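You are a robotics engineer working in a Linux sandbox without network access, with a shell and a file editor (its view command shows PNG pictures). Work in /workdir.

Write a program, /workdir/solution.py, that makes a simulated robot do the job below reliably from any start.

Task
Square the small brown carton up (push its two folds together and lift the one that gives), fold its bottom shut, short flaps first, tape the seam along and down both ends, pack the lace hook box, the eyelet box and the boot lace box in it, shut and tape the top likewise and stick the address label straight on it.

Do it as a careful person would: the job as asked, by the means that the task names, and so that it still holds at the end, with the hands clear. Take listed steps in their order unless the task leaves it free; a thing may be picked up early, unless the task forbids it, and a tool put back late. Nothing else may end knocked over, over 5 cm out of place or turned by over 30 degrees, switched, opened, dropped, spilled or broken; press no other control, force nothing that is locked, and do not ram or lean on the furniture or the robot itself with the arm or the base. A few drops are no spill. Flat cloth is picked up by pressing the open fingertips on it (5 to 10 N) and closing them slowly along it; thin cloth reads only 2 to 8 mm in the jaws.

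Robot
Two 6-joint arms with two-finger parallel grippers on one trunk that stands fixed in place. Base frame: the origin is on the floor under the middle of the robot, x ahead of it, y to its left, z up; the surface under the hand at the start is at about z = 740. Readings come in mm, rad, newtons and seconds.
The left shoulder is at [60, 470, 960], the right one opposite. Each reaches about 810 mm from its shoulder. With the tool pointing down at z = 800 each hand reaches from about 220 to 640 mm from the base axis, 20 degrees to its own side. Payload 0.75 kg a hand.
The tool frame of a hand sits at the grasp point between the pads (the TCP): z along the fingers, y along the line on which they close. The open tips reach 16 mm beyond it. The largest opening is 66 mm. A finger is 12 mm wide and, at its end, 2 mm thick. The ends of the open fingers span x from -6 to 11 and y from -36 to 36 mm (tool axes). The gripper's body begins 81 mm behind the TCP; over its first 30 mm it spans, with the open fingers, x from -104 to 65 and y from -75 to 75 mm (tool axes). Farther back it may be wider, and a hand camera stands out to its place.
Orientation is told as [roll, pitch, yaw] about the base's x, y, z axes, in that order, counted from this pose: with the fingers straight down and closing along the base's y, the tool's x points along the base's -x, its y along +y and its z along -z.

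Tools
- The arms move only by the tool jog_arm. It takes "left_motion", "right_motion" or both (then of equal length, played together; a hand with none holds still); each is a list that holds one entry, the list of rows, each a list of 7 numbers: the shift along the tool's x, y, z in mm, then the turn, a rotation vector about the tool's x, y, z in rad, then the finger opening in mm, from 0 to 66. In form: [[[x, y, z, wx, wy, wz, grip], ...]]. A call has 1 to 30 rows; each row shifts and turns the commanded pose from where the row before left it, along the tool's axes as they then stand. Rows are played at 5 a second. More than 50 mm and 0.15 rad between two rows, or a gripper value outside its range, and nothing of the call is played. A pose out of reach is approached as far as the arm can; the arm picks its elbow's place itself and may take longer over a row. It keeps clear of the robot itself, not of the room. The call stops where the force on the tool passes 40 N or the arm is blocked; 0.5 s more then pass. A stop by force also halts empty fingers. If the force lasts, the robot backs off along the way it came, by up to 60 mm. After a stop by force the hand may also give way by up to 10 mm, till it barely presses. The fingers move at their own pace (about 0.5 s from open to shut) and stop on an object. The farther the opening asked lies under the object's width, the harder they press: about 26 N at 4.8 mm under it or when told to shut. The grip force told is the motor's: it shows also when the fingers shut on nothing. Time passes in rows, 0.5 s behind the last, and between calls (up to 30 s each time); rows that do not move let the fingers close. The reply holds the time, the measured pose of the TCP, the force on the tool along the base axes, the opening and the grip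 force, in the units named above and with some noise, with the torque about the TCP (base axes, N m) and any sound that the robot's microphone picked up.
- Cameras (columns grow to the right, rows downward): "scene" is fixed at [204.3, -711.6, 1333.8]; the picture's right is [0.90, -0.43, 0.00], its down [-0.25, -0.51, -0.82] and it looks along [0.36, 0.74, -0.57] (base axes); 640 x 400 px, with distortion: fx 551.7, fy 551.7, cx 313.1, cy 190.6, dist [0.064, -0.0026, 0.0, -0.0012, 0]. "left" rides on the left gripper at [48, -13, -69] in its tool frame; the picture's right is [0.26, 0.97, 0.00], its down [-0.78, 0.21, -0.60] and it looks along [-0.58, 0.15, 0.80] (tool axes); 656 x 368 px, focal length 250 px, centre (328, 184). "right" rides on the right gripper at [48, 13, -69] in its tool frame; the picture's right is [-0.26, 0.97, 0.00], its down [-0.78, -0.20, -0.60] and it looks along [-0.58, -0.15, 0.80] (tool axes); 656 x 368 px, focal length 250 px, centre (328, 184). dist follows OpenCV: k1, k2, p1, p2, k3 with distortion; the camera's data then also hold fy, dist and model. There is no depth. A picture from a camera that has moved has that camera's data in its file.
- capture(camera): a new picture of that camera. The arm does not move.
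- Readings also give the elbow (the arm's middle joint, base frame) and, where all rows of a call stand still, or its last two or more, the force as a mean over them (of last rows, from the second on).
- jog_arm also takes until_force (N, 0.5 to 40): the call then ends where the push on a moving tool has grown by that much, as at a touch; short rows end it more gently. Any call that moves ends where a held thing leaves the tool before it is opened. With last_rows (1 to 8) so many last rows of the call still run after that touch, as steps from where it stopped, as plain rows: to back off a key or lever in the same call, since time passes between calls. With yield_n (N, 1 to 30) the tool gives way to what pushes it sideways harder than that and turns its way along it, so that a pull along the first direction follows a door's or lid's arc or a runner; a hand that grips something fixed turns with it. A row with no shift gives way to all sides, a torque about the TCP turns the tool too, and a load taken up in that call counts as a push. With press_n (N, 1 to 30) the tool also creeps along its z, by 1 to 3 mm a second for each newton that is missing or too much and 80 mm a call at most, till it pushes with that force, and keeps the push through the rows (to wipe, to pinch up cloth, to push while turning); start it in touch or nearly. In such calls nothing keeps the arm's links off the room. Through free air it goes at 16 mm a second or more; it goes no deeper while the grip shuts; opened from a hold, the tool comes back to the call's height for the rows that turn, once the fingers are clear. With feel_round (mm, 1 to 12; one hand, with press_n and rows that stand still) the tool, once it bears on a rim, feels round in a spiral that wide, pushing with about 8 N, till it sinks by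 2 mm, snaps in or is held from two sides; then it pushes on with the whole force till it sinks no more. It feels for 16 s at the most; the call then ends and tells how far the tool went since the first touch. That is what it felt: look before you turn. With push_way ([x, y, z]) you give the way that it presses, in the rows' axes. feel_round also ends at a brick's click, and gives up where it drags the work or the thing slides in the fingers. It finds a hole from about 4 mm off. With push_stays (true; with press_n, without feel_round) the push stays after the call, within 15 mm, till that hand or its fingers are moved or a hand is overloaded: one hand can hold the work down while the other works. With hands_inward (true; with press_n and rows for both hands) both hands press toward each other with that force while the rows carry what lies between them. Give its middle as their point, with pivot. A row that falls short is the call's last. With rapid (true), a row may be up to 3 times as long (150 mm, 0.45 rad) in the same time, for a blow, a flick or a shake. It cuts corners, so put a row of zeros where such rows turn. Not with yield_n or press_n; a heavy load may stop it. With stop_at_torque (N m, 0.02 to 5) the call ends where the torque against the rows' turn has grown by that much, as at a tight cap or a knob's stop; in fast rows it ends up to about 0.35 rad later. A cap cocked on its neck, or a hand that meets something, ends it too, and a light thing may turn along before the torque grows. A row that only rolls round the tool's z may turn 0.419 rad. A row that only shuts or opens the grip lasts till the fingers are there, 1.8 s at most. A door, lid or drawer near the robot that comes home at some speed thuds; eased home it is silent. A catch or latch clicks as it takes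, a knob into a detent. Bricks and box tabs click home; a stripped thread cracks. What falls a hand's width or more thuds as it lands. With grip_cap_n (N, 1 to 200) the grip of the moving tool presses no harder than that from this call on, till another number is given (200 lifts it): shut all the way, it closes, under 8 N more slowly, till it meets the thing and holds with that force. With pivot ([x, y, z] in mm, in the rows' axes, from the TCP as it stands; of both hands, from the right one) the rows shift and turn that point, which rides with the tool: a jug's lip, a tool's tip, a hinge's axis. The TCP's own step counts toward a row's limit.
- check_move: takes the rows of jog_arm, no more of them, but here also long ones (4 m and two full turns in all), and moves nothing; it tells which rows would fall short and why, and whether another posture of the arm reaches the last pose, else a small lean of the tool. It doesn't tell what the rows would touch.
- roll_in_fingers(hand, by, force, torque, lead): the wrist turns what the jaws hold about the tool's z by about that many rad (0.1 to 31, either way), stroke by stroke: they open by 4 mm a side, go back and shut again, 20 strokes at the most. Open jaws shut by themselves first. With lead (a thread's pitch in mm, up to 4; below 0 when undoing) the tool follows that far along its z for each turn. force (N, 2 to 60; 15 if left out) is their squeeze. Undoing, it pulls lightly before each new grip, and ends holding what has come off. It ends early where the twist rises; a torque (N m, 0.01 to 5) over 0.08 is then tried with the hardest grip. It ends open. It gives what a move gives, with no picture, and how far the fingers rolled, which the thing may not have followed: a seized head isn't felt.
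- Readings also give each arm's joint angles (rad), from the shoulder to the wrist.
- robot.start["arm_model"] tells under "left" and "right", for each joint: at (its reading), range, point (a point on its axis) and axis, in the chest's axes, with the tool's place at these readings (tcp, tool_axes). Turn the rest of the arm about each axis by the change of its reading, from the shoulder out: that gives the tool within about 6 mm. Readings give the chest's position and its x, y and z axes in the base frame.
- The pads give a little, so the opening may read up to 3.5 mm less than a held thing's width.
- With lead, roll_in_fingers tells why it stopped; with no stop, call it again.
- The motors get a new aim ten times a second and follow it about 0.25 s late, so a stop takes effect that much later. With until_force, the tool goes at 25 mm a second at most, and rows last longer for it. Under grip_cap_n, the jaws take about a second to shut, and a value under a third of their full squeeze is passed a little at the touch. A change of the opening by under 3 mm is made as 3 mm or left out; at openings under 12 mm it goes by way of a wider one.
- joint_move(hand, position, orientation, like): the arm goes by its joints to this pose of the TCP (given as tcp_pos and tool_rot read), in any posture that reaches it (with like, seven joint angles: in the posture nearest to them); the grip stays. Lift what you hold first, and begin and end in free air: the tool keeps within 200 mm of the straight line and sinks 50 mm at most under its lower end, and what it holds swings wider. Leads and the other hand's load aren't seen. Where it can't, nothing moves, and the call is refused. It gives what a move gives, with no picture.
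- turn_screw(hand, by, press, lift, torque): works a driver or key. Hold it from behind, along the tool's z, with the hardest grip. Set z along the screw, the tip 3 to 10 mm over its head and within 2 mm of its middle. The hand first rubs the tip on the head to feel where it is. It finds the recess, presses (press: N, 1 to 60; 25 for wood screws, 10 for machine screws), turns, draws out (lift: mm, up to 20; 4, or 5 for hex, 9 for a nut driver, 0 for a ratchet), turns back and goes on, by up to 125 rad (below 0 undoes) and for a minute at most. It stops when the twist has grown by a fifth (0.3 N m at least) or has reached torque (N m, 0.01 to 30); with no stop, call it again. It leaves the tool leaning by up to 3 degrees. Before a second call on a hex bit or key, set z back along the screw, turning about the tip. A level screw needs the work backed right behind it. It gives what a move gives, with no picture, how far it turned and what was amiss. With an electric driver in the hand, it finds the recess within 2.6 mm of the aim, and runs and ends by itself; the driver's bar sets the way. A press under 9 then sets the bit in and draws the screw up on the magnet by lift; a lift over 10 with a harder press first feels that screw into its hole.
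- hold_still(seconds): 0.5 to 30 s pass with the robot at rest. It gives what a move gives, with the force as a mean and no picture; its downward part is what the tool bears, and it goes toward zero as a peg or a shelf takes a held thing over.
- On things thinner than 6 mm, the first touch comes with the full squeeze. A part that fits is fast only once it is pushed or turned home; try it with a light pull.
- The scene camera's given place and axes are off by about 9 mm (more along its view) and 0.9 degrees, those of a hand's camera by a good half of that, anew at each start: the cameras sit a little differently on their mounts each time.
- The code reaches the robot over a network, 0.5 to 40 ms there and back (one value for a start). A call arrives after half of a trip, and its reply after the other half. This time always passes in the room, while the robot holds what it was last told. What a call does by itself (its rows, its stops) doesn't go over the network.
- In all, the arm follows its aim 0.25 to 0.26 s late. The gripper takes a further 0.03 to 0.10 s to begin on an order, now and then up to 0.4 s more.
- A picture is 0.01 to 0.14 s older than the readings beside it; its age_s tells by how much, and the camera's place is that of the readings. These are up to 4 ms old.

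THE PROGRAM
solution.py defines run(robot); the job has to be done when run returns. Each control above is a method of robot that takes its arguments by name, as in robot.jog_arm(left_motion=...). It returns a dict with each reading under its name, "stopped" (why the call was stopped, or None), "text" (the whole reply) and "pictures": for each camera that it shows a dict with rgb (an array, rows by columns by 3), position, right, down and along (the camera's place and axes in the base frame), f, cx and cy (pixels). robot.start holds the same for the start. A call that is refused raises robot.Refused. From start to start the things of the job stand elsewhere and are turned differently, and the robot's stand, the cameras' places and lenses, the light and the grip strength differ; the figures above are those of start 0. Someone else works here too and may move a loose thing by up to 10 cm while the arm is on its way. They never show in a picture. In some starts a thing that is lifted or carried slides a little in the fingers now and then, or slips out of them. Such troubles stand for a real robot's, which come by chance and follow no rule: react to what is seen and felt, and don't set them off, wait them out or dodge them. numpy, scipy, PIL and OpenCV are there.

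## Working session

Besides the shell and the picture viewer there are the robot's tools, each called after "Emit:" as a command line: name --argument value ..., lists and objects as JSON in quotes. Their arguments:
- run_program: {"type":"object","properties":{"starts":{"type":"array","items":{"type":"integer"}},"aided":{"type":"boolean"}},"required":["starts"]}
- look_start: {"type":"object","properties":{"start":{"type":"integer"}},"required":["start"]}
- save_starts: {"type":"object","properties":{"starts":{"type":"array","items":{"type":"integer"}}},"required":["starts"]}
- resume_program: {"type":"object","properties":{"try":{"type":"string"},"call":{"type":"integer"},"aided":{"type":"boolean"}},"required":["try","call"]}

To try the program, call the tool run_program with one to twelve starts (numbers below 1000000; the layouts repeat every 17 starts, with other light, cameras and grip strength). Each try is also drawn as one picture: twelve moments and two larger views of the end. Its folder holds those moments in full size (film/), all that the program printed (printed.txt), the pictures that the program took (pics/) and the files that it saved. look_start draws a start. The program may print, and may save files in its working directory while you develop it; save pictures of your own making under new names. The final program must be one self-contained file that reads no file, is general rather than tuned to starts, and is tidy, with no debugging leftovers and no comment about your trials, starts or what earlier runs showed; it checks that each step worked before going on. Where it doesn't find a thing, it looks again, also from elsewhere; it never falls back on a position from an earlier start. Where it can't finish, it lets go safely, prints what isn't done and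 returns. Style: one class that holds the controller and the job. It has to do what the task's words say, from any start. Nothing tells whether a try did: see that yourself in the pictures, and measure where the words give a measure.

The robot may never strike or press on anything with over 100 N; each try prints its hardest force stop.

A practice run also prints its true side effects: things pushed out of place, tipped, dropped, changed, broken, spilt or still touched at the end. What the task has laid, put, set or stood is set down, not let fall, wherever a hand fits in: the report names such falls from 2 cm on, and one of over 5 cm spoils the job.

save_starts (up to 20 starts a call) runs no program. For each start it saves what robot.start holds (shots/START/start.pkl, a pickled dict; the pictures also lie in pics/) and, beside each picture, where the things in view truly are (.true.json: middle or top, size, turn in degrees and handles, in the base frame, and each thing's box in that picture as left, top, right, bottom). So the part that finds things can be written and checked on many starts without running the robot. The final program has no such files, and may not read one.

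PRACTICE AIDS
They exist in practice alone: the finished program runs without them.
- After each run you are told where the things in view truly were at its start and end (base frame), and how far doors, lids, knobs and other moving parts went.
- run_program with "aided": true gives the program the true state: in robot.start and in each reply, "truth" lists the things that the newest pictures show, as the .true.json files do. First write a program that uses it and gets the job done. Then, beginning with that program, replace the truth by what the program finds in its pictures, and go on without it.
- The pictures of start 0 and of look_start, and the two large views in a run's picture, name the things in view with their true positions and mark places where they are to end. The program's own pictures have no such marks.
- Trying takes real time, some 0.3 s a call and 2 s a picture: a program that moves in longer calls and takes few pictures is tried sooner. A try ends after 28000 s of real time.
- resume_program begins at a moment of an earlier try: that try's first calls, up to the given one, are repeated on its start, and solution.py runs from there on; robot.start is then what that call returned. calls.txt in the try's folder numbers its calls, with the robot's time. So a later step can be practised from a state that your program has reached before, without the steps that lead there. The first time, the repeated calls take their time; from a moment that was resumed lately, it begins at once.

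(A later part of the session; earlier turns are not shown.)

```bash
cd /workdir; cat src/60_shut.py
```

```text
    # ---------------------------------------------------------------------------------------------------- flaps

    def by_carton(self, along, across, up=0):
        """A point by the standing carton: from the middle of its upper creases toward its far end, left and up."""
        carton = self.things['carton']
        x, y, yaw, corner = carton.at[:4]
        return np.r_[x, y, carton.rim + up] + along * level(yaw) + across * level(yaw + corner)

    def on_flap(self, flap, angle, radius, axes, aside=0, gap=0):
        """The pose with the fingertips on the outside of a flap (right, far, left, near) that is folded this far."""
        inward = level(self.things['carton'].at[2] + 90 + 90 * flap)
        crease = self.by_carton(*((0, -SHORT), (LONG, 0), (0, SHORT), (-LONG, 0))[flap], -CARD * (flap % 2))
        face = blend(-inward, Z, angle)
        gap += CARD + 5 * abs(axes[:, 0] @ face)
        return tip_at(crease + aside * np.cross(inward, Z) + radius * blend(Z, inward, angle) + gap * face, axes)

    def pushing(self, flap, angle, dips, roll, aside=0, gap=0):
        """The pose of a hand that folds a flap from behind; it dips more steeply as the flap goes down."""
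        axes = pointing(self.things['carton'].at[2] + 90 + 90 * flap, np.interp(angle, (0, 90), dips), roll)
        return self.on_flap(flap, angle, np.interp(angle, (0, 90), ((57, 52, 48, 52)[flap], 47)), axes, aside, gap)

    def face_flaps(self, pushers, opening):
        """Bring each hand behind its flap; gives for each its pose as a function of the flap's angle."""
        poses = {}
        for hand, (flap, aside, *choices) in pushers.items():
            first = min(self.things['carton'].at[4 + flap], 0)

            def way(dips, roll):
                behind = self.pushing(flap, first, dips, roll, aside, 30)
                return [shifted(behind, 40 * Z), behind] + [self.pushing(flap, a, dips, roll, aside) for a in (0, 50, 100)]

            dips, roll = self.prepare(hand, ((choice, way(*choice)) for choice in product(*choices)), ['carton'], opening)
            poses[hand] = partial(self.pushing, flap, dips=dips, roll=roll, aside=aside)
        self.move(**{hand: poses[hand](min(self.things['carton'].at[4 + pushers[hand][0]], 0), gap=12) for hand in poses})
        self.settle(*poses)
        return poses

    def fold_both(self, poses, left, right):
        """Fold two flaps at once, each from one angle to another; one that is right down is also pressed on."""
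        count = int(max(np.ptp(left), np.ptp(right)) / 5) + 2
        self.play(**{hand: [(*poses[hand](a), -np.interp(a, (98, 100), (0, 7)) * Z) for a in np.linspace(*span, count)]
                     for hand, span in (('left', left), ('right', right))})

    def start_short_flaps(self):
        """Fold both short flaps in at once, since one hand alone would only push the empty carton away."""
        poses = self.face_flaps(SHORT_PUSHERS, 40)
        self.fold_both(poses, (0, 95), (0, 95))
        self.wait(3)
        self.fold_both(poses, (95, 35), (95, 35))
        self.things['carton'].at[[5, 7]] = 50
        for hand in SIDE:
            self.withdraw(hand, 70)
            self.park(hand)
        self.inspect('carton', 'right', 'left')
        if min(self.things['carton'].at[[5, 7]]) < 20:
            raise RuntimeError('a short flap still stands')

    def fold_short_flap(self, flap, crease):
        """Fold a short flap in; to crease it, squeeze it toward its wall, so far that it springs back only to level."""
        carton = self.things['carton']

        def pose(side, lean, opening, inside, up):
            leaning = turn(-np.interp(up, (17, 53), (0, lean)) * level(carton.at[2] + 90))
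            point = self.by_carton((2 - flap) * (LONG - inside), 20 * side, up - CARD)
            leading = FINGERTIP + (2 - flap) * side * opening / 2 * Y
            return tip_at(point, leaning @ pointing(carton.at[2] + 90 * side, 83), leading)

        ways = ((stance, [pose(*stance, *station) for station in [(12, -34, 95), *FOLDING, STRADDLING]])
                for stance in product((1, -1), (0, 12)))
        stance = self.prepare('right', ways, ['carton'], 12)
        self.move(right=pose(*stance, *FOLDING[0]))
        self.settle('right')
        for station in FOLDING[1:] + [STRADDLING] * crease:
            self.arm['right'].grip = float(station[0])
            self.move(5, right=pose(*stance, *station))
        squeezed = blocked = False
        if crease and self.miss('right')[2] < 24:
            self.fingers('right', 19)
            squeezed = self.wait(15)['right_grasp_force'] > 0.7
            blocked = self.width('right') > 29 and carton.shape is upright_carton
            self.fingers('right', 66)
        self.nudge('right', 40 * Z, 6)
        self.nudge('right', 90 * Z)
        if blocked:
            self.draw_goods(partial(pose, *stance, 12))
            raise RuntimeError('the goods are in the way of a short flap')
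        if crease and not squeezed:
            raise RuntimeError('the fingers missed the short flap')
        carton.at[4 + flap] = 90 if crease else 25

    def draw_goods(self, pose):
        """With the fingertips on it, draw the uppermost box away from an end wall; pose(inside, up) is told from there."""
        self.fingers('right', 12)
        self.move(right=pose(LONG - 4, 40))
        self.settle('right')
        self.move(8, right=pose(LONG - 4, -29))
        for inside in (LONG - 4, LONG + 16):
            self.move(3, 3, right=(*pose(inside, -32), -9 * Z))
        self.nudge('right', 20 * Z, 6)
        self.nudge('right', 120 * Z)

    def crease_short_flaps(self):
        """A flap that still stands is stiff and takes the carton along, so it is first only bent."""
        standing = [flap for flap in (1, 3) if self.things['carton'].at[4 + flap] < 30]
        for flap, crease in [*product(standing, [False]), (1, True), (3, True)]:
            self.fold_short_flap(flap, crease)
            hands = SIDE if crease and flap == 3 else ['right']
            self.inspect('carton', *hands, slides=np.multiply((0, 20, 40), flap - 2))

    def holding(self, along, across, up, heading, force=0):
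        """The pose of the open left fingertips on the shut long flaps."""
        axes = pointing(self.things['carton'].at[2] - 90 + heading, 35)
        return (*tip_at(self.by_carton(along, across, up), axes, FINGERTIP + 5 * X), -force * Z)

    def shut_long_flaps(self):
        """Fold the long flaps down, and leave the left hand on them with a fingertip on each."""
        carton = self.things['carton']
        poses = self.face_flaps(LONG_PUSHERS, 50)
        lead = 'left' if carton.at[6] > 30 > carton.at[4] else 'right'
        first = 35 if max(carton.at[[4, 6]]) < 30 else 10
        self.caught = min(carton.at[[4, 6]]) < 30
        self.fold_both(poses, (0, first), (0, first))
        if max(np.linalg.norm(self.miss(hand)) for hand in SIDE) > 19:
            self.fold_both(poses, (first, -10), (first, -10))
            raise RuntimeError('a long flap catches on a short one')
        self.caught = False
        for leading, following in (((first, 70), (first, 20)), ((70, 100), (20, 15)), ((100, 100), (15, 98))):
            self.fold_both(poses, **{lead: leading, other(lead): following})
        self.arm['left'].grip = 66.0
        self.move(8, left=self.holding(-45, 14, 0, -22))
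        self.move(5, left=self.holding(*ON_SEAM))
        self.move(5, 4, left=self.holding(*ON_SEAM, 20))
        carton.at[4:8] = 90
        self.withdraw('right', 100)
        views = [self.peek('right', self.by_carton(0, 0, -40), carton.at[2] + 45, 45, 330), self.snap('scene')]
        before = self.by_carton(0, 0)
        seen = self.recognise('carton', views, carton.at)
        carton.at[4:8] = 90
        if not seen or self.miss('left')[2] > 14 or abs((self.by_carton(0, 0) - before) @ level(carton.at[2] + 90)) > 28:
            raise RuntimeError('the long flaps are not held shut')

    # --------------------------------------------------------------------------------------------------- taping

    def place_of(self, name):
        at = self.things[name].at
        return np.r_[at[:2], at[3]], yawed(at[2])

    def take_up(self, hand, name, grip, weight=0):
        """Note that the hand now holds a thing; grip is the tool's pose in the thing's axes."""
        arm = self.arm[hand]
        arm.held, arm.grasp = (name, self.things.pop(name)), grip
        thing = arm.held[1]
        points = (dots((thing.bulk or thing.shape)(np.zeros(4))) - grip[0]) @ grip[1]
        points = points[np.linalg.norm(points, axis=1) > 30]
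        arm.spheres = np.c_[points, np.full(len(points), 3)][::len(points) // 150 + 1]
        arm.loads = [((GUN_ROLL - grip[0]) @ grip[1], weight * Z)]

    def put_down(self, hand):
        """Note that the hand holds its thing no longer; gives the thing."""
        arm = self.arm[hand]
        (name, thing), arm.held = arm.held, None
        arm.spheres, arm.loads, arm.tip = np.zeros((0, 4)), [], FINGERTIP
        self.things[name] = thing
        return thing

    @staticmethod
    def tipping_gun(at):
        """The poses in which the hand rolls the gun from its side to upright, just above the place where it lies."""
        point, axes = absolute((np.r_[at[:2], at[3]], yawed(at[2])), GUN_GRASP)
        body, poses = (np.vstack(GUN_BODY) - GUN_GRIP) @ GUN_GRASP[1], []
        for angle in range(0, 91, 5):
            rolled = axes @ yawed(angle)
            poses.append((np.r_[point[:2], TABLE + 27 + 0.35 * angle - (body @ rolled[2]).min()], rolled))
        return poses

    def gun_way(self, back):
        """How the right hand comes down on the lying gun, goes on till its body pushes the handle's end, and lifts it."""
        place, offsets = self.place_of('tape gun'), ([-back, 0, 75], [-8, 0, 12], [-4, 0, 0], [18, 0, 0])
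        lifting = [shifted(pose, 10 * place[1][:, 0]) for pose in self.tipping_gun(self.things['tape gun'].at)]
        return [absolute(place, (GUN_GRIP + off, pointing(0, 35))) for off in offsets] + lifting

    def fetch_gun(self):
        """Take the gun so that the handle's end comes to bear under the gripper's body when it is lifted."""
        arm = self.arm['right']
        _, near, astride, pushed, lifted, *tipping = self.reach_for('right', 'tape gun', self.gun_way, [(24,), (14,), (6,)], 54)
        self.move(right=near)
        self.settle('right')
        self.move(5, right=astride)
        self.move(5, right=pushed)
        ahead = self.place_of('tape gun')[1][:, 0]
        self.nudge('right', (self.miss('right') @ ahead - 7.5) * ahead, 3)
        self.settle('right', within=1)
        if not 16 < self.fingers('right', 0) < 28:
            raise RuntimeError("the fingers missed the gun's handle")
        if self.gun_home is None:
            self.gun_home = self.things['tape gun'].at
        self.take_up('right', 'tape gun', GUN_GRASP, GUN_WEIGHT)
        arm.tip, self.aside = (GUN_ROLLER - GUN_GRIP) @ arm.grasp[1], -6
        self.move(8, right=lifted)
        self.play(right=tipping)

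    def rolling(self, along, up, pitch, load=0, press=0):
        """The pose that has the gun's roller at this place on the seam's line, with the gun's nose down by pitch.

        Load 1 is a firm push toward the far end, press a force downward; the hand turns against the twist that
        they give the gun in the fingers.
        """
        yaw, lever = self.things['carton'].at[2], spin(1, np.radians(pitch)) @ UPRIGHT @ (GUN_ROLLER - GUN_GRIP)
        twist = GUN_TWIST * (load + press / GUN_PUSH * lever[0] / lever[2])
        axes = yawed(yaw) @ spin(1, np.radians(pitch - twist)) @ UPRIGHT @ GUN_GRASP[1]
        roller = self.by_carton(along, self.aside, CARD + up)
        return roller - yawed(yaw) @ lever, axes, GUN_PUSH * load * level(yaw) - press * Z

    def far_way(self, pitch, up):
        """The gun's way from behind the carton up its far wall and onto the top."""
        stations = (WALL + 28, 10, 64), (WALL + 12, up, pitch), (WALL, -9, pitch - 6, -1), (WALL + 4, 26, pitch - 6)
        return [self.rolling(*station)[:2] for station in stations]

    def near_way(self, pitch):
        """The gun's way along the top, down the near wall and away."""
        stations = ((82, 12, 63), (-88, 12, pitch + 3), (-WALL - 8, 16, pitch), (-WALL - 8, -20, pitch),
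                    (-WALL, -52, pitch, 1), (-WALL - 12, -45, 48), (-WALL - 12, 45, 48))
        return [self.rolling(*station)[:2] for station in stations]

    def roll(self, *stations, step=6):
        for station in stations:
            self.move(step, 3, right=self.rolling(*station))

    def press_on(self, lifted, pressed, least, most):
        """Roll to the station pressed(load), ever more firmly, till tape is heard to pay out; gives that load, or 0.

        The gun may have shifted in the fingers, so the roller is also lifted and tried to either side of its aim.
        """
        rips, middle = self.heard.count('rip'), self.aside
        for load, aside in dict.fromkeys((min(max(load, least), most), aside) for load, aside in PRESSINGS):
            before = self.aside
            try:
                if before != middle + aside:
                    self.roll(lifted)
                    if self.heard.count('rip') == rips:
                        self.aside = middle + aside
                        self.roll(lifted)
                self.roll(pressed(load))
            except Unreachable:
                self.aside = before
            if self.heard.count('rip') > rips:
                self.aside += 6 * np.sign(self.aside - middle)
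                return load
        self.aside = middle
        return 0

    def roll_on_top(self, along, pitch):
        self.press_on((along, 20, pitch), lambda load: (along, 12, pitch, 0, 12 * load), 0.9, 1.1)

    def roll_on_wall(self, end, up, pitch, least):
        """Roll to this height on the far (1) or near (-1) wall; gives the load under which the tape stuck."""
        load = self.press_on((end * WALL, up, pitch), lambda load: (end * WALL, up, pitch, -end * load), least, 1.5)
        if not load:
            raise RuntimeError('the tape did not stick')
        return load

    def touch_wall(self, end, up, pitch):
        """Stick the tape to a wall; gives a load under which it goes on sticking."""
        load = max(self.roll_on_wall(end, up, pitch, 0.45) + 0.15, 0.9)
        self.roll((end * WALL, up, pitch, -end * load))
        return load

    def sight_gun(self):
        """See from the scene camera how far the roller stands beside the seam, and aim off by that much.

        That works only from the right, since from the left the gun's plate hides the roll.
        """
        if self.nominal['scene'][0][1] > 0:
            return
        carton, (point, axes) = self.things['carton'], self.pose('right')
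        left = level(carton.at[2] + 90)

        def gun(aside, swing):
            turned = axes @ GUN_GRASP[1].T @ spin(1, np.radians(swing))
            return point + aside * left - turned @ GUN_GRIP, turned

        def shape(at):
            return placed(carton.shape(carton.at), np.r_[at[:2], 0], np.eye(3)) + placed(GUN_OUTLINE, *gun(*at[2:]))

        both = Record(shape=shape, colours=('card', 'amber', 'red', 'cloth'), spread=(6, 6, 4, 4), least=-np.inf)
        at, support = self.measure([self.snap('scene')], both, np.zeros(4))
        origin, turned = gun(*at[2:])
        off = (origin + turned @ GUN_ROLLER - self.by_carton(0, 0) - np.r_[at[:2], 0]) @ left
        if support > 0.5:
            if abs(off - self.aside) > 28 + 8 * self.retries:
                raise RuntimeError('the gun has turned in the fingers')
            self.aside -= off + 3

    def start_tape(self):
        """Roll the tape up the far wall and onto the top."""
        carton = self.things['carton']
        ways = ((far, self.far_way(*far) + self.near_way(near)) for far in FAR_STARTS for near in NEAR_PITCHES)
        pitch, up = self.prepare('right', ways, ['carton', 'left'], enough=8)
        self.move(12, right=self.rolling(WALL + 12, up, pitch))
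        self.settle('right')
        self.sight_gun()
        self.roll((WALL + 12, up, pitch))
        self.heard = ''
        load = self.touch_wall(1, up, pitch)
        self.aside += 6
        self.roll_on_wall(1, -9, pitch - 6, load)
        along = level(carton.at[2])
        carton.at[:2] += along[:2] * np.clip(self.miss('right') @ along, -15, 0)
        self.roll((WALL + 4, -9, pitch - 6), (WALL + 4, 26, pitch - 6), step=8)
        self.aside -= 2
        self.roll((84, 26, pitch - 6), step=8)
        self.roll_on_top(84, pitch - 6)
        if self.miss('right')[2] < -13:
            raise RuntimeError('the roller did not get onto the top')

    def round_near_edge(self, pitch):
        """Take the roller over the top's near edge; it stays high if the carton has been drawn along."""
        carton = self.things['carton']
        for _ in range(3):
            self.roll((-WALL - 8, 14, pitch))
            free = min(self.miss('right')[2], 9)
            self.roll((-WALL - 8, -6, pitch))
            if self.miss('right')[2] < max(9, free + 5):
                return self.roll((-WALL - 6, -20, pitch))
            self.roll((-WALL - 8, 12, pitch))
            carton.at[:2] -= 12 * level(carton.at[2])[:2]
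        raise RuntimeError('the roller did not get past the edge')

    def finish_tape(self):
        """With the left hand moved aside, roll the tape along the seam and down the near wall, and cut it there."""
        for station in ((-54, 2, 14, -25), (-45, 65, 20, -18), (0, 55, 20, 0)):
            self.move(12, left=self.holding(*station))
        self.move(6, left=self.holding(*BY_SEAM, 13))
        ways = ((pitch, self.near_way(pitch)) for pitch in NEAR_PITCHES)
        pitch = self.choose('right', ways, ['carton', 'left'], enough=6).choice or NEAR_PITCHES[-1]
        for along in (40, -3, -45, -88):
            self.roll_on_top(along, np.interp(along, (-88, -20, 82), (pitch + 3, 52, 63)))
        self.roll((-92, 16, pitch + 1))
        self.move(6, 3, left=self.holding(*BY_SEAM, 20))
        self.round_near_edge(pitch)
        load = self.touch_wall(-1, -22, pitch)
        self.torn = 'snap' in self.heard
        load = self.roll_on_wall(-1, -52, pitch, load)
        for tipped in (50, 58, 66):
            if self.heard.rfind('rip') > self.heard.rfind('snap'):
                self.roll((-WALL, -52, tipped, load), step=5)
        self.roll((-WALL - 12, -45, 48), (-WALL - 12, 45, 48), step=12)
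        self.move(6, left=self.holding(0, 55, 12, 0))
        self.withdraw('left')

    def return_gun(self):
        """Lay the gun down where it was first taken from, or a little ahead if that is tight by the robot's base.

        It is rolled onto its side only just above the table, since it swings down then if it has slid in the fingers.
        """
        at = self.gun_home + [np.clip(468 - self.gun_home[0], 0, 22), 0, 0, 0]
        rest = absolute((np.r_[at[:2], at[3]], yawed(at[2])), GUN_GRASP)
        way = self.tipping_gun(at)[::-1]
        self.travel('right', self.choose('right', [(None, way)], ['table']).start)
        self.play(right=way)
        self.set_down('right', rest, 24)
        self.put_down('right').at, self.gun_home = at, None
        self.fingers('right', 54)
        self.move(10, right=shifted(rest, yawed(at[2]) @ [-8, 0, 12]))
        self.move(right=shifted(rest, yawed(at[2]) @ [-10, 0, 85]))

    def taped(self):
        """Whether the flaps are shut and tape shows along the seam and down the ends, wherever a camera faces them."""
        views = self.inspect('carton', 'right', 'left', dip=35)
        yaw = self.things['carton'].at[2]
        stations = [(along, CARD, Z) for along in range(-90, 91, 45)]
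        stations += [(end * (LONG + CARD), -down, end * level(yaw)) for end in (1, -1) for down in (10, 28)]
        for along, up, normal in stations:
            points, contrasts = np.array([self.by_carton(along, across, up) for across in (-8, 8, -52, -44, 44, 52)]), []
            for view in views:
                lens = self.lens(view)
                pixels = self.project(view, lens, points).T[::-1]
                if unit(lens[0] - points[0]) @ normal > 0.4 and map_coordinates(view.bright, pixels, order=1).min() > 35:
                    amber = map_coordinates(cv2.blur(view.chroma[..., 0] - view.chroma[..., 1], (3, 3)), pixels, order=1)
                    contrasts.append(amber[:2].min() - np.median(amber[2:]))
            if max(contrasts, default=1) < 0.15:
                return False
        return not self.flaps_open()

    def flaps_open(self):
        return min(self.things['carton'].at[[4, 6]]) < 66

    def shut_and_tape(self):
        """Shut the flaps on top and tape them, as far as that is still to do."""
        if self.flaps_open() or self.torn or not self.taped():
            self.inspect('tape gun', 'right', dip=70, distance=330)
            if self.caught:
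                self.crease_short_flaps()
                self.caught = False
            self.put_back()
            self.shut_long_flaps()
            self.fetch_gun()
            self.start_tape()
            self.finish_tape()
            self.return_gun()
            self.park('left')
            if self.torn or not self.taped():
                raise RuntimeError('the tape does not run along the seam and down both ends in one piece')
        elif self.gun_home is not None:
            self.inspect('tape gun', 'right', dip=70, distance=330)
            self.fetch_gun()
            self.return_gun()

    # ---------------------------------------------------------------------------------------------- turning over

    def clamping(self, hand, spot, roll, part, lift, gap=0, force=0):
        """The pose of a hand on its long wall, when this part of the carton's half turn to the spot is done."""
        at = self.things['carton'].at
        yaw = at[2] + (spot[2] - at[2]) * part - 12 * np.sin(np.pi * part)
        inward = level(yaw + 90 * SIDE[hand])
        turned = turn(180 * part * level(yaw - 90))
        low = (brick((-LONG - CARD, 0, -FLAP - 36), (LONG + CARD, 0, 68.5)) @ (turned @ yawed(yaw)).T)[:, 2].min()
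        middle = np.r_[at[:2] + (spot[:2] - at[:2]) * part, TABLE - low + lift]
        wall, dip = middle - inward * (SHORT + CARD + gap), 10 - 0.22 * lift
        if hand == 'left':
            return (*tip_at(wall, pointing(yaw - 90, dip, roll), FINGERTIP - 5 * X), force * inward)
        up = turn(roll * inward) @ turned[:, 2]
        axes = frame(blend(inward, -up, dip * (1 - 2 * part)), up)
        return (*tip_at(wall - inward * 5 * abs(axes[:, 0] @ inward), axes), force * inward)

    def turning_ways(self, spot, part=1):
        """For each hand, its opening and the ways in which it could do this part of the half turn."""
        def way(hand, roll):
            pose = partial(self.clamping, hand, spot, roll)
            turning = [pose(t, 22) for t in np.linspace(0, part, int(8 * part) + 1)]
            return [shifted(pose(0, 0, 25), 60 * Z), pose(0, 0, 25), *turning] + [pose(1, 0, 20)] * (part == 1)

        return [(hand, opening, [(roll, way(hand, roll)) for roll in rolls])
                for hand, opening, rolls in (('right', 56, CLAMP_ROLLS), ('left', 0, [0]))]

    def turn_over(self):
        """Clamp the carton between both hands and turn it end over end; the shut left fingers are its pivot."""
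        if self.things['carton'].shape is upturned_carton:
            spot = self.free_spot((*self.things['carton'].at[:2], TURNED_YAW), upright_carton, self.turning_ways)
            pose = {hand: partial(self.clamping, hand, spot, self.prepare(hand, ways, ['carton'], opening))
                    for hand, opening, ways in self.turning_ways(spot)}

            def both(*where):
                return {hand: pose[hand](*where) for hand in SIDE}

            self.move(**both(0, 0, 25))
            self.settle(*SIDE)
            self.move(8, **both(0, 0, 1))
            self.move(8, 4, **both(0, 0, 0, 18))
            self.move(5, **both(0, 22, 0, 18))
            self.play(**{hand: [pose[hand](t, 22, 0, 18) for t in np.linspace(0, 1, 46)] for hand in SIDE})
            lowering, clear = [(both(1, lift, 0, 18), both(1, lift)) for lift in (12, 7, 3, -1)], both(1, 0, 20)
            self.stands(upright_carton, spot, TABLE + CARD + 2 * HIGH - 1)
            for clamped, loose in lowering:
                self.move(4, **clamped)
                if max(self.miss(hand)[2] for hand in SIDE) > 9:
                    break
            self.move(4, 3, **loose)
            self.move(10, **clear)
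            for hand in SIDE:
                self.nudge(hand, 130 * Z)
        self.inspect('carton', 'right', 'left')
```

```bash
cd /workdir; cat src/30_vision.py src/40_survey.py
```

```text
    # -------------------------------------------------------------------------------------------------- pictures

    def snap(self, camera):
        """A new picture, freed of distortion and of the camera's colour cast."""
        picture = self.robot.capture(camera=camera)['pictures'][camera]
        rgb = picture['rgb']
        place = picture['position'], np.c_[picture['right'], picture['down'], picture['along']]
        view = Record(camera=camera, f=picture['f'], centre=np.array([picture['cx'], picture['cy']]), scores={},
                      weight=1.0 if camera in SIDE else 0.35)
        if 'dist' in picture:
            matrix = np.array([[view.f, 0, picture['cx']], [0, picture['fy'], picture['cy']], [0, 0, 1]])
            rgb = cv2.undistort(rgb, matrix, np.array(picture['dist']), None, matrix * [1, view.f / picture['fy'], 1])
        if camera in SIDE:
            p, axes = self.read_pose(camera)
            point, turned = self.nominal.setdefault(camera, (axes.T @ (place[0] - p), axes.T @ place[1]))
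            view.q = self.read_joints(camera, tip_at(place[0], place[1] @ turned.T, point))
        self.nominal.setdefault(camera, place)
        smooth = cv2.GaussianBlur(rgb.astype(np.float32), (0, 0), 0.8) + 4
        view.chroma, view.bright = np.log(smooth[..., [0, 2]] / smooth[..., [1]]), smooth.max(2)
        mat = (view.chroma[..., 0] < -0.1) & (view.chroma[..., 1] < 0.05) & (view.bright > 60) & (view.bright < 250)
        known = self.mat_colour.setdefault(camera, [])
        view.white = 1.2 * np.median(view.bright[mat]) if mat.mean() > 0.03 else 190
        if mat.mean() > 0.03:
            known.append(np.median(view.chroma[mat], 0))
        view.chroma -= np.median(known, 0) if known else (-0.25, -0.2)
        return view

    def lens(self, view):
        """Where the camera truly was, and its axes."""
        mount, (p, axes) = self.mount[view.camera], self.nominal[view.camera]
        p, axes = p + mount[:3], turn(mount[3:]) @ axes
        if view.camera == 'scene':
            return p, axes
        tcp, tool = forward(view.camera, view.q + self.arm[view.camera].offset)
        return tcp + tool @ p, tool @ axes

    @staticmethod
    def project(view, lens, points):
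        local = (points - lens[0]) @ lens[1]
        return view.centre + view.f * local[..., :2] / np.maximum(local[..., 2:], 1)

    @staticmethod
    def evidence(view, colours):
        """For each pixel: 1 where it has one of the colours, -1 where it has not, 0 where the dark robot may be."""
        if colours not in view.scores:
            away = {name: np.min([np.hypot(view.chroma[..., 0] - a, view.chroma[..., 1] - b) for a, b in shades], 0)
                    for name, shades in COLOURS.items()}
            light, score = view.bright / view.white, -1

            def nearness(names):
                own, rest = ([away[name] for name in away if (name in names) == wanted] for wanted in (True, False))
                return np.clip((np.min(rest, 0) - np.min(own, 0)) / 0.25, -1, 1)

            grey = nearness({'white'})
            if set(colours) - {'white'}:
                score = nearness(set(colours) - {'white'}) * np.clip((view.bright - 32) / 22, 0, 1)
                score *= np.where(grey > 0, np.clip(10 * light - 4.5, 0, 1), 1)
            if 'white' in colours:
                score = np.maximum(score, np.minimum(grey, np.clip((light - 0.92) / 0.2, -(len(colours) == 1), 1)))
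            view.scores[colours] = score.astype(np.float32)
        return view.scores[colours]

    def outlines(self, view, lens, parts):
        """The outline of each part in the picture, and each of its corners as a mix of the part's points."""
        found = []
        for part in parts:
            depth, mix = (part - lens[0]) @ lens[1][:, 2] - 12, np.eye(len(part))
            if depth.min() < 0:
                i, j = np.nonzero((depth[:, None] >= 0) & (depth < 0))
                t = (depth[i] / (depth[i] - depth[j]))[:, None]
                mix = np.vstack([mix[depth >= 0], mix[i] * (1 - t) + mix[j] * t])
            pixels = self.project(view, lens, mix @ part).astype(np.float32)
            hull = cv2.convexHull(pixels, returnPoints=False)[:, 0] if len(mix) else []
            found.append((pixels[hull], mix[hull]))
        return found

    @staticmethod
    def silhouette(view, outlines):
        mask = np.zeros(view.bright.shape, np.uint8)
        for pixels, _ in outlines:
            if len(pixels):
                cv2.fillConvexPoly(mask, np.round(pixels * 8).astype(np.int32), 1, shift=3)
        return mask

    def share(self, views, colours, parts):
        """Of the pixels in which the parts should show, the share that has the colours."""
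        scores = np.concatenate([self.evidence(view, colours)[self.silhouette(
            view, self.outlines(view, self.lens(view), parts)) > 0] for view in views])
        return (scores > 0.3).sum() / max(20, (np.abs(scores) > 0.3).sum())

    def edges(self, view, colours, parts, reach):
        """Pair points on the silhouette's rim with the picture's edges within this many pixels of them."""
        lens, points = self.lens(view), np.vstack(parts)
        outlines, first, mixes, normals = self.outlines(view, lens, parts), 0, [np.zeros((0, len(points)))], [[0, 0]]
        for part, (pixels, mix) in zip(parts, outlines):
            for i in range(len(pixels)):
                side = pixels[i] - pixels[i - 1]
                count = int(min(np.hypot(*side) / 5 + 0.6, 70))
                t = (np.arange(count)[:, None] + 0.5) / max(count, 1)
                mixes.append(np.zeros((count, len(points))))
                mixes[-1][:, first:first + len(part)] = mix[i - 1] * (1 - t) + mix[i] * t
                normals += [np.array([side[1], -side[0]]) / (np.hypot(*side) + 1e-9)] * count
            first += len(part)
        mix, normal = np.vstack(mixes), np.reshape(normals[1:], (-1, 2))
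        pixel = self.project(view, lens, mix @ points)
        rim = map_coordinates(self.silhouette(view, outlines), (pixel + 1.8 * normal).T[::-1], order=0, cval=1) == 0
        mix, normal, pixel = mix[rim], normal[rim], pixel[rim]
        offsets = np.arange(-reach - 3, reach + 3.1, 0.5)
        line = pixel[:, None] + normal[:, None] * offsets[:, None]
        profile = map_coordinates(self.evidence(view, colours), line.T[::-1], order=1).T
        window = np.lib.stride_tricks.sliding_window_view(profile, 13, axis=1)
        inner, outer = window[..., :5].mean(2), window[..., 8:].mean(2)
        fall = np.minimum(inner, -outer)
        best = (fall - 0.25 * np.abs(offsets[6:-6]) / reach - 0.3 * np.abs(window[..., 6])).argmax(1)
        each = np.arange(len(best))
        good = fall[each, best] > 0.4
        crossing = offsets[6 + best] + 0.25 * np.clip(window[each, best, 2:11].sum(1), -4, 4)
        middle = window[:, window.shape[1] // 2]
        in_sight = good | (np.minimum(np.abs(middle[:, 1]), np.abs(middle[:, 11])) > 0.5)
        return Record(view=view, mix=mix[good], normal=normal[good], in_sight=in_sight.sum(),
                      level=((pixel * normal).sum(1) + crossing)[good])

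    def slips(self, edges, parts):
        """By how many pixels the rim of the parts lies off each edge."""
        pixels = self.project(edges.view, self.lens(edges.view), edges.mix @ np.vstack(parts))
        return (pixels * edges.normal).sum(1) - edges.level

    def align(self, views, colours, shape, guess, spread, reaches):
        """Fit a shape's parameters to the edges; gives them, and the share of the rim in sight that lies on one."""
        free, at = np.flatnonzero(spread), np.array(guess, float)
        scale = np.array(spread, float)[free]

        def residuals(values):
            at[free] = values
            parts = shape(at)
            slips = [self.slips(edges, parts) * edges.view.weight / max(1, reach / 5) for edges in paired]
            soft = np.concatenate(slips)
            return np.r_[np.sign(soft) * np.sqrt(np.log1p(soft ** 2)), 2 * (values - np.take(guess, free)) / scale]

        for reach in reaches:
            paired = [self.edges(view, colours, shape(at), reach) for view in views]
            at[free] = least_squares(residuals, at[free].copy(), x_scale=scale, diff_step=None, max_nfev=12).x
        close = sum((np.abs(self.slips(edges, shape(at))) < 2).sum() * edges.view.weight for edges in paired)
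        return at, close / max(25, sum(edges.in_sight * edges.view.weight for edges in paired))

    def climb(self, views, colours, shape, guess, spread):
        """Shift a shape's parameters step by step till it covers as much of its colours as it can; flaps also leap."""
        lenses = [self.lens(view) for view in views]

        def cover(at):
            parts = shape(at)
            return sum(view.weight * float(np.vdot(self.evidence(view, colours), self.silhouette(
                view, self.outlines(view, lens, parts)))) for view, lens in zip(views, lenses))

        at, best = np.array(guess, float), cover(guess)
        for size in (1, 0.5, 6, 3, 1, 0.5, 0.25, 0.12, 0.06):
            for _ in range(8):
                before = best
                for i, sign in product(np.flatnonzero(spread)[4 * (size > 1):], (1, -1)):
                    trial = at + np.eye(len(at))[i] * sign * size * spread[i]
                    trial[4:] = np.clip(trial[4:], -25, 90)
                    value = cover(trial)
                    if value > best + 15 * size:
                        at, best = trial, value
                if best == before:
                    break
        return at

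    def plan_view(self, views, colours, z):
        """The evidence as it falls on a level plane over the table, in cells of 5 mm; also the cells' places."""
        cells = np.stack(np.meshgrid(np.arange(160, 720, 5.0), np.arange(-800, 520, 5.0), [z], indexing='ij'), 3)[:, :, 0]
        seen = np.array([map_coordinates(self.evidence(view, colours), self.project(
            view, self.lens(view), cells).T[::-1], order=1).T for view in views])
        return seen.sum(0) / np.maximum(np.abs(seen).sum(0), 1), cells

    def scan(self, views, thing):
        """Search the table for the place and yaw at which a thing that shows all the marking colours fits best."""
        z = min(np.vstack(thing.shape(thing.at))[:, 2].max() - 3, TABLE + 80)
        seen, cells = self.plan_view(views, thing.colours, z)
        marked = [np.maximum(self.plan_view(views, (mark,), z)[0], 0) for mark in thing.marks]
        best = -np.inf, thing.at
        for yaw in thing.yaws:
            inside = np.zeros((121, 121), np.uint8)
            for part in thing.shape(np.r_[0, 0, yaw, thing.at[3:]]):
                cv2.fillConvexPoly(inside, cv2.convexHull(np.round(part[:, 1::-1] / 5 + 60).astype(np.int32)), 1)
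            near = cv2.dilate(inside, np.ones((7, 7), np.uint8))
            match = cv2.filter2D(seen, -1, 1.5 * inside - 0.5 * near, borderType=cv2.BORDER_CONSTANT)
            for mark in marked:
                match *= np.minimum(1, cv2.filter2D(mark, -1, near / (0.15 * inside.sum())))
            if match.max() > best[0]:
                best = match.max(), np.r_[cells.reshape(-1, 3)[match.argmax(), :2], yaw, thing.at[3:]]
        return best[1]

    def measure(self, views, thing, guess):
        """Fit a thing to the views, starting from a guess; gives the fit and its support."""
        rough = np.maximum(self.climb(views, thing.colours, thing.shape, guess, thing.spread), thing.least)
        at, support = self.align(views, thing.colours, thing.shape, rough, thing.spread, (7, 4, 3))
        return np.maximum(at, thing.least), support

    def vantage(self, hand, target, azimuth, dip, distance, roll=0):
        """The pose from which the hand's camera sees the target in this direction, clear of the fingers."""
        axes = pointing(azimuth, dip, roll) @ spin(1, np.radians(14))
        return tip_at(target - distance * pointing(azimuth, dip)[:, 2], axes, np.array([48, 13 * SIDE[hand], -69]))

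    def peek(self, hand, target, azimuth, dip, distance):
        """A picture of the target from as near to this direction and distance as the arm gets."""
        changes = product((0, 15, -15, 35, -35, 60, -60, 90, -90), (0, 12, -12, 25, -25), (0, 40, -40, 90, 160),
                          (0, 30, -30, 70, -70))
        ranked = sorted(changes, key=lambda change: np.abs(change) @ [1, 1.2, 0.35, 0.5])
        self.prepare(hand, ((None, [self.vantage(hand, target, azimuth + a, dip + b, distance + c, roll)])
                            for a, b, c, roll in ranked), enough=20)
        return self.snap(hand)

    # ---------------------------------------------------------------------------------------------------- survey

    def calibration_poses(self, hand, count):
        """Joint angles, as different from each other as can be, at which the hand's camera sees the flat carton."""
        carton, obstacles, usable = self.things['carton'].at, self.obstacles(), []
        for _ in range(2500):
            target = np.r_[carton[:2], TABLE] + yawed(carton[2]) @ self.random.uniform([-70, -80, 0], [210, 80, 0])
            pose = self.vantage(hand, target, *self.random.uniform([-180, 35, 200, -180], [180, 90, 430, 180]))
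            q = inverse(hand, [pose], self.random.choice([1, -1]))
            if np.isfinite(q).all() and abs(q[0, 4]) > 0.3 and self.room(hand, q, obstacles)[0] > 25:
                usable.append(q[0])
        usable, chosen = np.array(usable), [self.arm[hand].goal]
        for _ in range(count):
            nearest = np.linalg.norm((usable[:, None] - chosen) * [2, 2, 2, 1, 1.5, 1], axis=2).min(1)
            chosen.append(usable[nearest.argmax()])
        for i in range(1, count):
            chosen[i:] = sorted(chosen[i:], key=lambda q: row_count(chosen[i - 1], q))
        return chosen[1:]

    def calibrate(self, views):
        """Find the joints' offsets and the cameras' mounts from views of the flat carton; gives the fit's support."""
        carton = self.things['carton']

        def shape(values):
            self.mount = dict(zip(self.mount, values[3:21].reshape(3, 6).copy()))
            for hand, offset in zip(SIDE, np.radians(values[21:]).reshape(2, 6)):
                arm = self.arm[hand]
                arm.goal, arm.offset = arm.goal + offset - arm.offset, offset
            return carton.shape(np.r_[values[:3], carton.at[3]])

        spread = [40, 40, 8] + [15, 15, 15, 1.5, 1.5, 1.5] + [12, 12, 12, 1, 1, 1] * 2 + [2, 1, 1, 5, 5, 5] * 2
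        values, support = self.align(views, carton.colours, shape, np.r_[carton.at[:3], np.zeros(30)], spread,
                                     (45, 30, 20, 12, 7, 4, 3))
        shape(values)
        carton.at[:3] = values[:3]
        return support

    def overview(self, hand, spread=0):
        """Pictures of a hand's half of the table, taken from a little elsewhere if a spread is given."""
        side, views = SIDE[hand], []
        for x, y in {'left': ((320, 170), (490, 170), (330, 0)), 'right': ((320, -500), (490, -500))}[hand]:
            target = np.r_[[x, y] + self.random.normal(0, spread, 2), TABLE + 30]
            views.append(self.peek(hand, target, side * self.random.normal(12, spread), 70, 370))
        return views

    def add(self, name, shape, at, marks=(), more=(), spread=(12, 12, 8, 0), yaws=range(-90, 90, 10), bulk=None):
        """Enter a thing: its shape, the parameters of that and their spread, its colours, and what it fills."""
        self.things[name] = Record(shape=shape, at=np.array(at, float), spread=spread, marks=marks, colours=marks + more,
                                   yaws=yaws, bulk=bulk, least=-np.inf)
        return self.things[name]

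    def base_under(self, name, at):
        """What one of the goods would stand on at this place, and how high: the table, the board or another of them."""
        bases = [(TABLE, name)]
        for base, size in [('board', BOARD), *((box, GOODS[box][1]) for box in GOODS if box != name and box in self.things)]:
            middle, axes = self.place_of(base)
            if (np.abs((at[:2] - middle[:2]) @ axes[:2, :2]) < np.divide(size[:2], 2)).all():
                bases.append((middle[2] + size[2], base))
        return max(bases)[::-1]

    def recognise(self, name, views, *guesses):
        """Fit a thing to the views from these guesses on, and take the best fit if they bear it out."""
        thing = self.things[name]
        at, support = max((self.measure(views, thing, guess) for guess in guesses), key=lambda fit: fit[1])
        if name in GOODS and 'board' in self.things and self.base_under(name, at)[1] != at[3]:
            at, support = self.measure(views, thing, np.r_[at[:3], self.base_under(name, at)[1]])
        share = self.share(views, thing.colours, thing.shape(at))
        if share > 0.6 and support > (max(0.1, 1.1 - share) if name in GOODS else 0.45):
            thing.at = at
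        return thing.at is at

    def find(self, name, views, hand):
        """Search the table for a thing; if these views do not show it well, look again from elsewhere."""
        for attempt in range(4):
            if self.recognise(name, views, self.scan(views, self.things[name])):
                return
            views = self.overview(hand, 40) + (self.overview(other(hand), 40) if attempt else [])
        raise RuntimeError(f'the {name} was not found')

    def refresh(self, name, views, hand, slides=(0,)):
        """Measure a thing anew, or search for it if it has gone; gives how far it is from where it was thought.

        The slides tell how far it may have been pushed along its length.
        """
        thing = self.things[name]
        before = thing.at
        guesses = [np.r_[before[:2] + slide * level(before[2])[:2], before[2:]] for slide in slides]
        if not self.recognise(name, views, *guesses):
            self.find(name, views, hand)
        return np.linalg.norm(thing.at[:2] - before[:2]) + 1.5 * abs(wrap(thing.at[2] - before[2], 180))

    def inspect(self, name, *hands, dip=50, distance=380, slides=(0,)):
        """Measure a thing with these hands' cameras and the scene camera; gives the views."""
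        middle, views = np.vstack(self.things[name].shape(self.things[name].at)).mean(0), []
        for hand in hands:
            views.append(self.peek(hand, middle, bearing(middle - shoulder(hand)), dip, distance))
            self.park(hand)
        views.append(self.snap('scene'))
        self.refresh(name, views, hands[0], slides)
        return views

    def reach_for(self, hand, name, way, choices, opening, ignore=()):
        """Go to the start of the best way to a thing, and again as long as it is then seen elsewhere; gives the way."""
        for _ in range(4):
            choice = self.prepare(hand, ((choice, way(*choice)) for choice in choices), (name, *ignore), opening)
            goal = self.arm[hand].goal
            if self.refresh(name, [self.snap(hand)], hand) < 15 and self.arm[hand].goal is goal:
                return way(*choice)
        raise RuntimeError(f'the {name} does not stay in its place')

    def survey(self):
        """Calibrate on the flat carton, then find everything else."""
        self.add('unknown', resting([block((520, 1400, 85))]), (450, -100, 0, TABLE))
        for camera in self.mount:
            self.snap(camera)
        for hand in SIDE:
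            self.park(hand)
        carton = self.add('carton', lying_carton, (400, 0, 0, 2), ('card',), ('amber',), yaws=range(-175, 0, 5))
        for _ in range(3):
            views = [self.snap('scene')]
            self.find('carton', views, 'right')
            for hand in SIDE:
                for q in self.calibration_poses(hand, 11):
                    with suppress(RuntimeError):
                        self.travel(hand, q)
                        views.append(self.snap(hand))
                self.park(hand)
            views.append(self.snap('scene'))
            before, after = (self.measure([view], carton, carton.at)[0] for view in (views[0], views[-1]))
            if np.abs(before - after).max() < 4 and self.calibrate(views[:-1]) > 0.7:
                break
        else:
            raise RuntimeError('the cameras could not be calibrated')
        left, right = self.overview('left') + views[-1:], self.overview('right') + views[-1:]
        mat, cells = self.plan_view(views + left + right, ('mat',), TABLE)
        self.edge = cells[np.argmax((mat[:, np.abs(cells[0, :, 1] + 200) < 400] > 0.3).mean(1) > 0.35), 0, 0]
        for name, (colour, size) in GOODS.items():
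            self.add(name, resting([block(size)]), (400, 0, 0, TABLE + BOARD[2]), (colour, 'white'))
            self.find(name, left, 'left')
        board = self.add('board', resting([block(BOARD)]), (400, 0, 0, TABLE), ('card',))
        board.at = self.measure(left, board, np.r_[self.things['eyelet box'].at[:3], TABLE])[0]
        self.add('label', resting([block(LABEL)]), (400, 0, 0, TABLE + FEEDER[2]), ('white',),
                 bulk=resting([block(LABEL), block(FEEDER, 25) - Z * FEEDER[2]]))
        self.find('label', left, 'left')
        self.add('tape gun', resting(GUN_BODY[:2]), (400, 0, 0, TABLE + 29), ('red', 'amber'), ('cloth',),
                 yaws=range(-60, 61, 10), bulk=resting(GUN_BODY))
        self.find('tape gun', right, 'right')
        del self.things['unknown']
```

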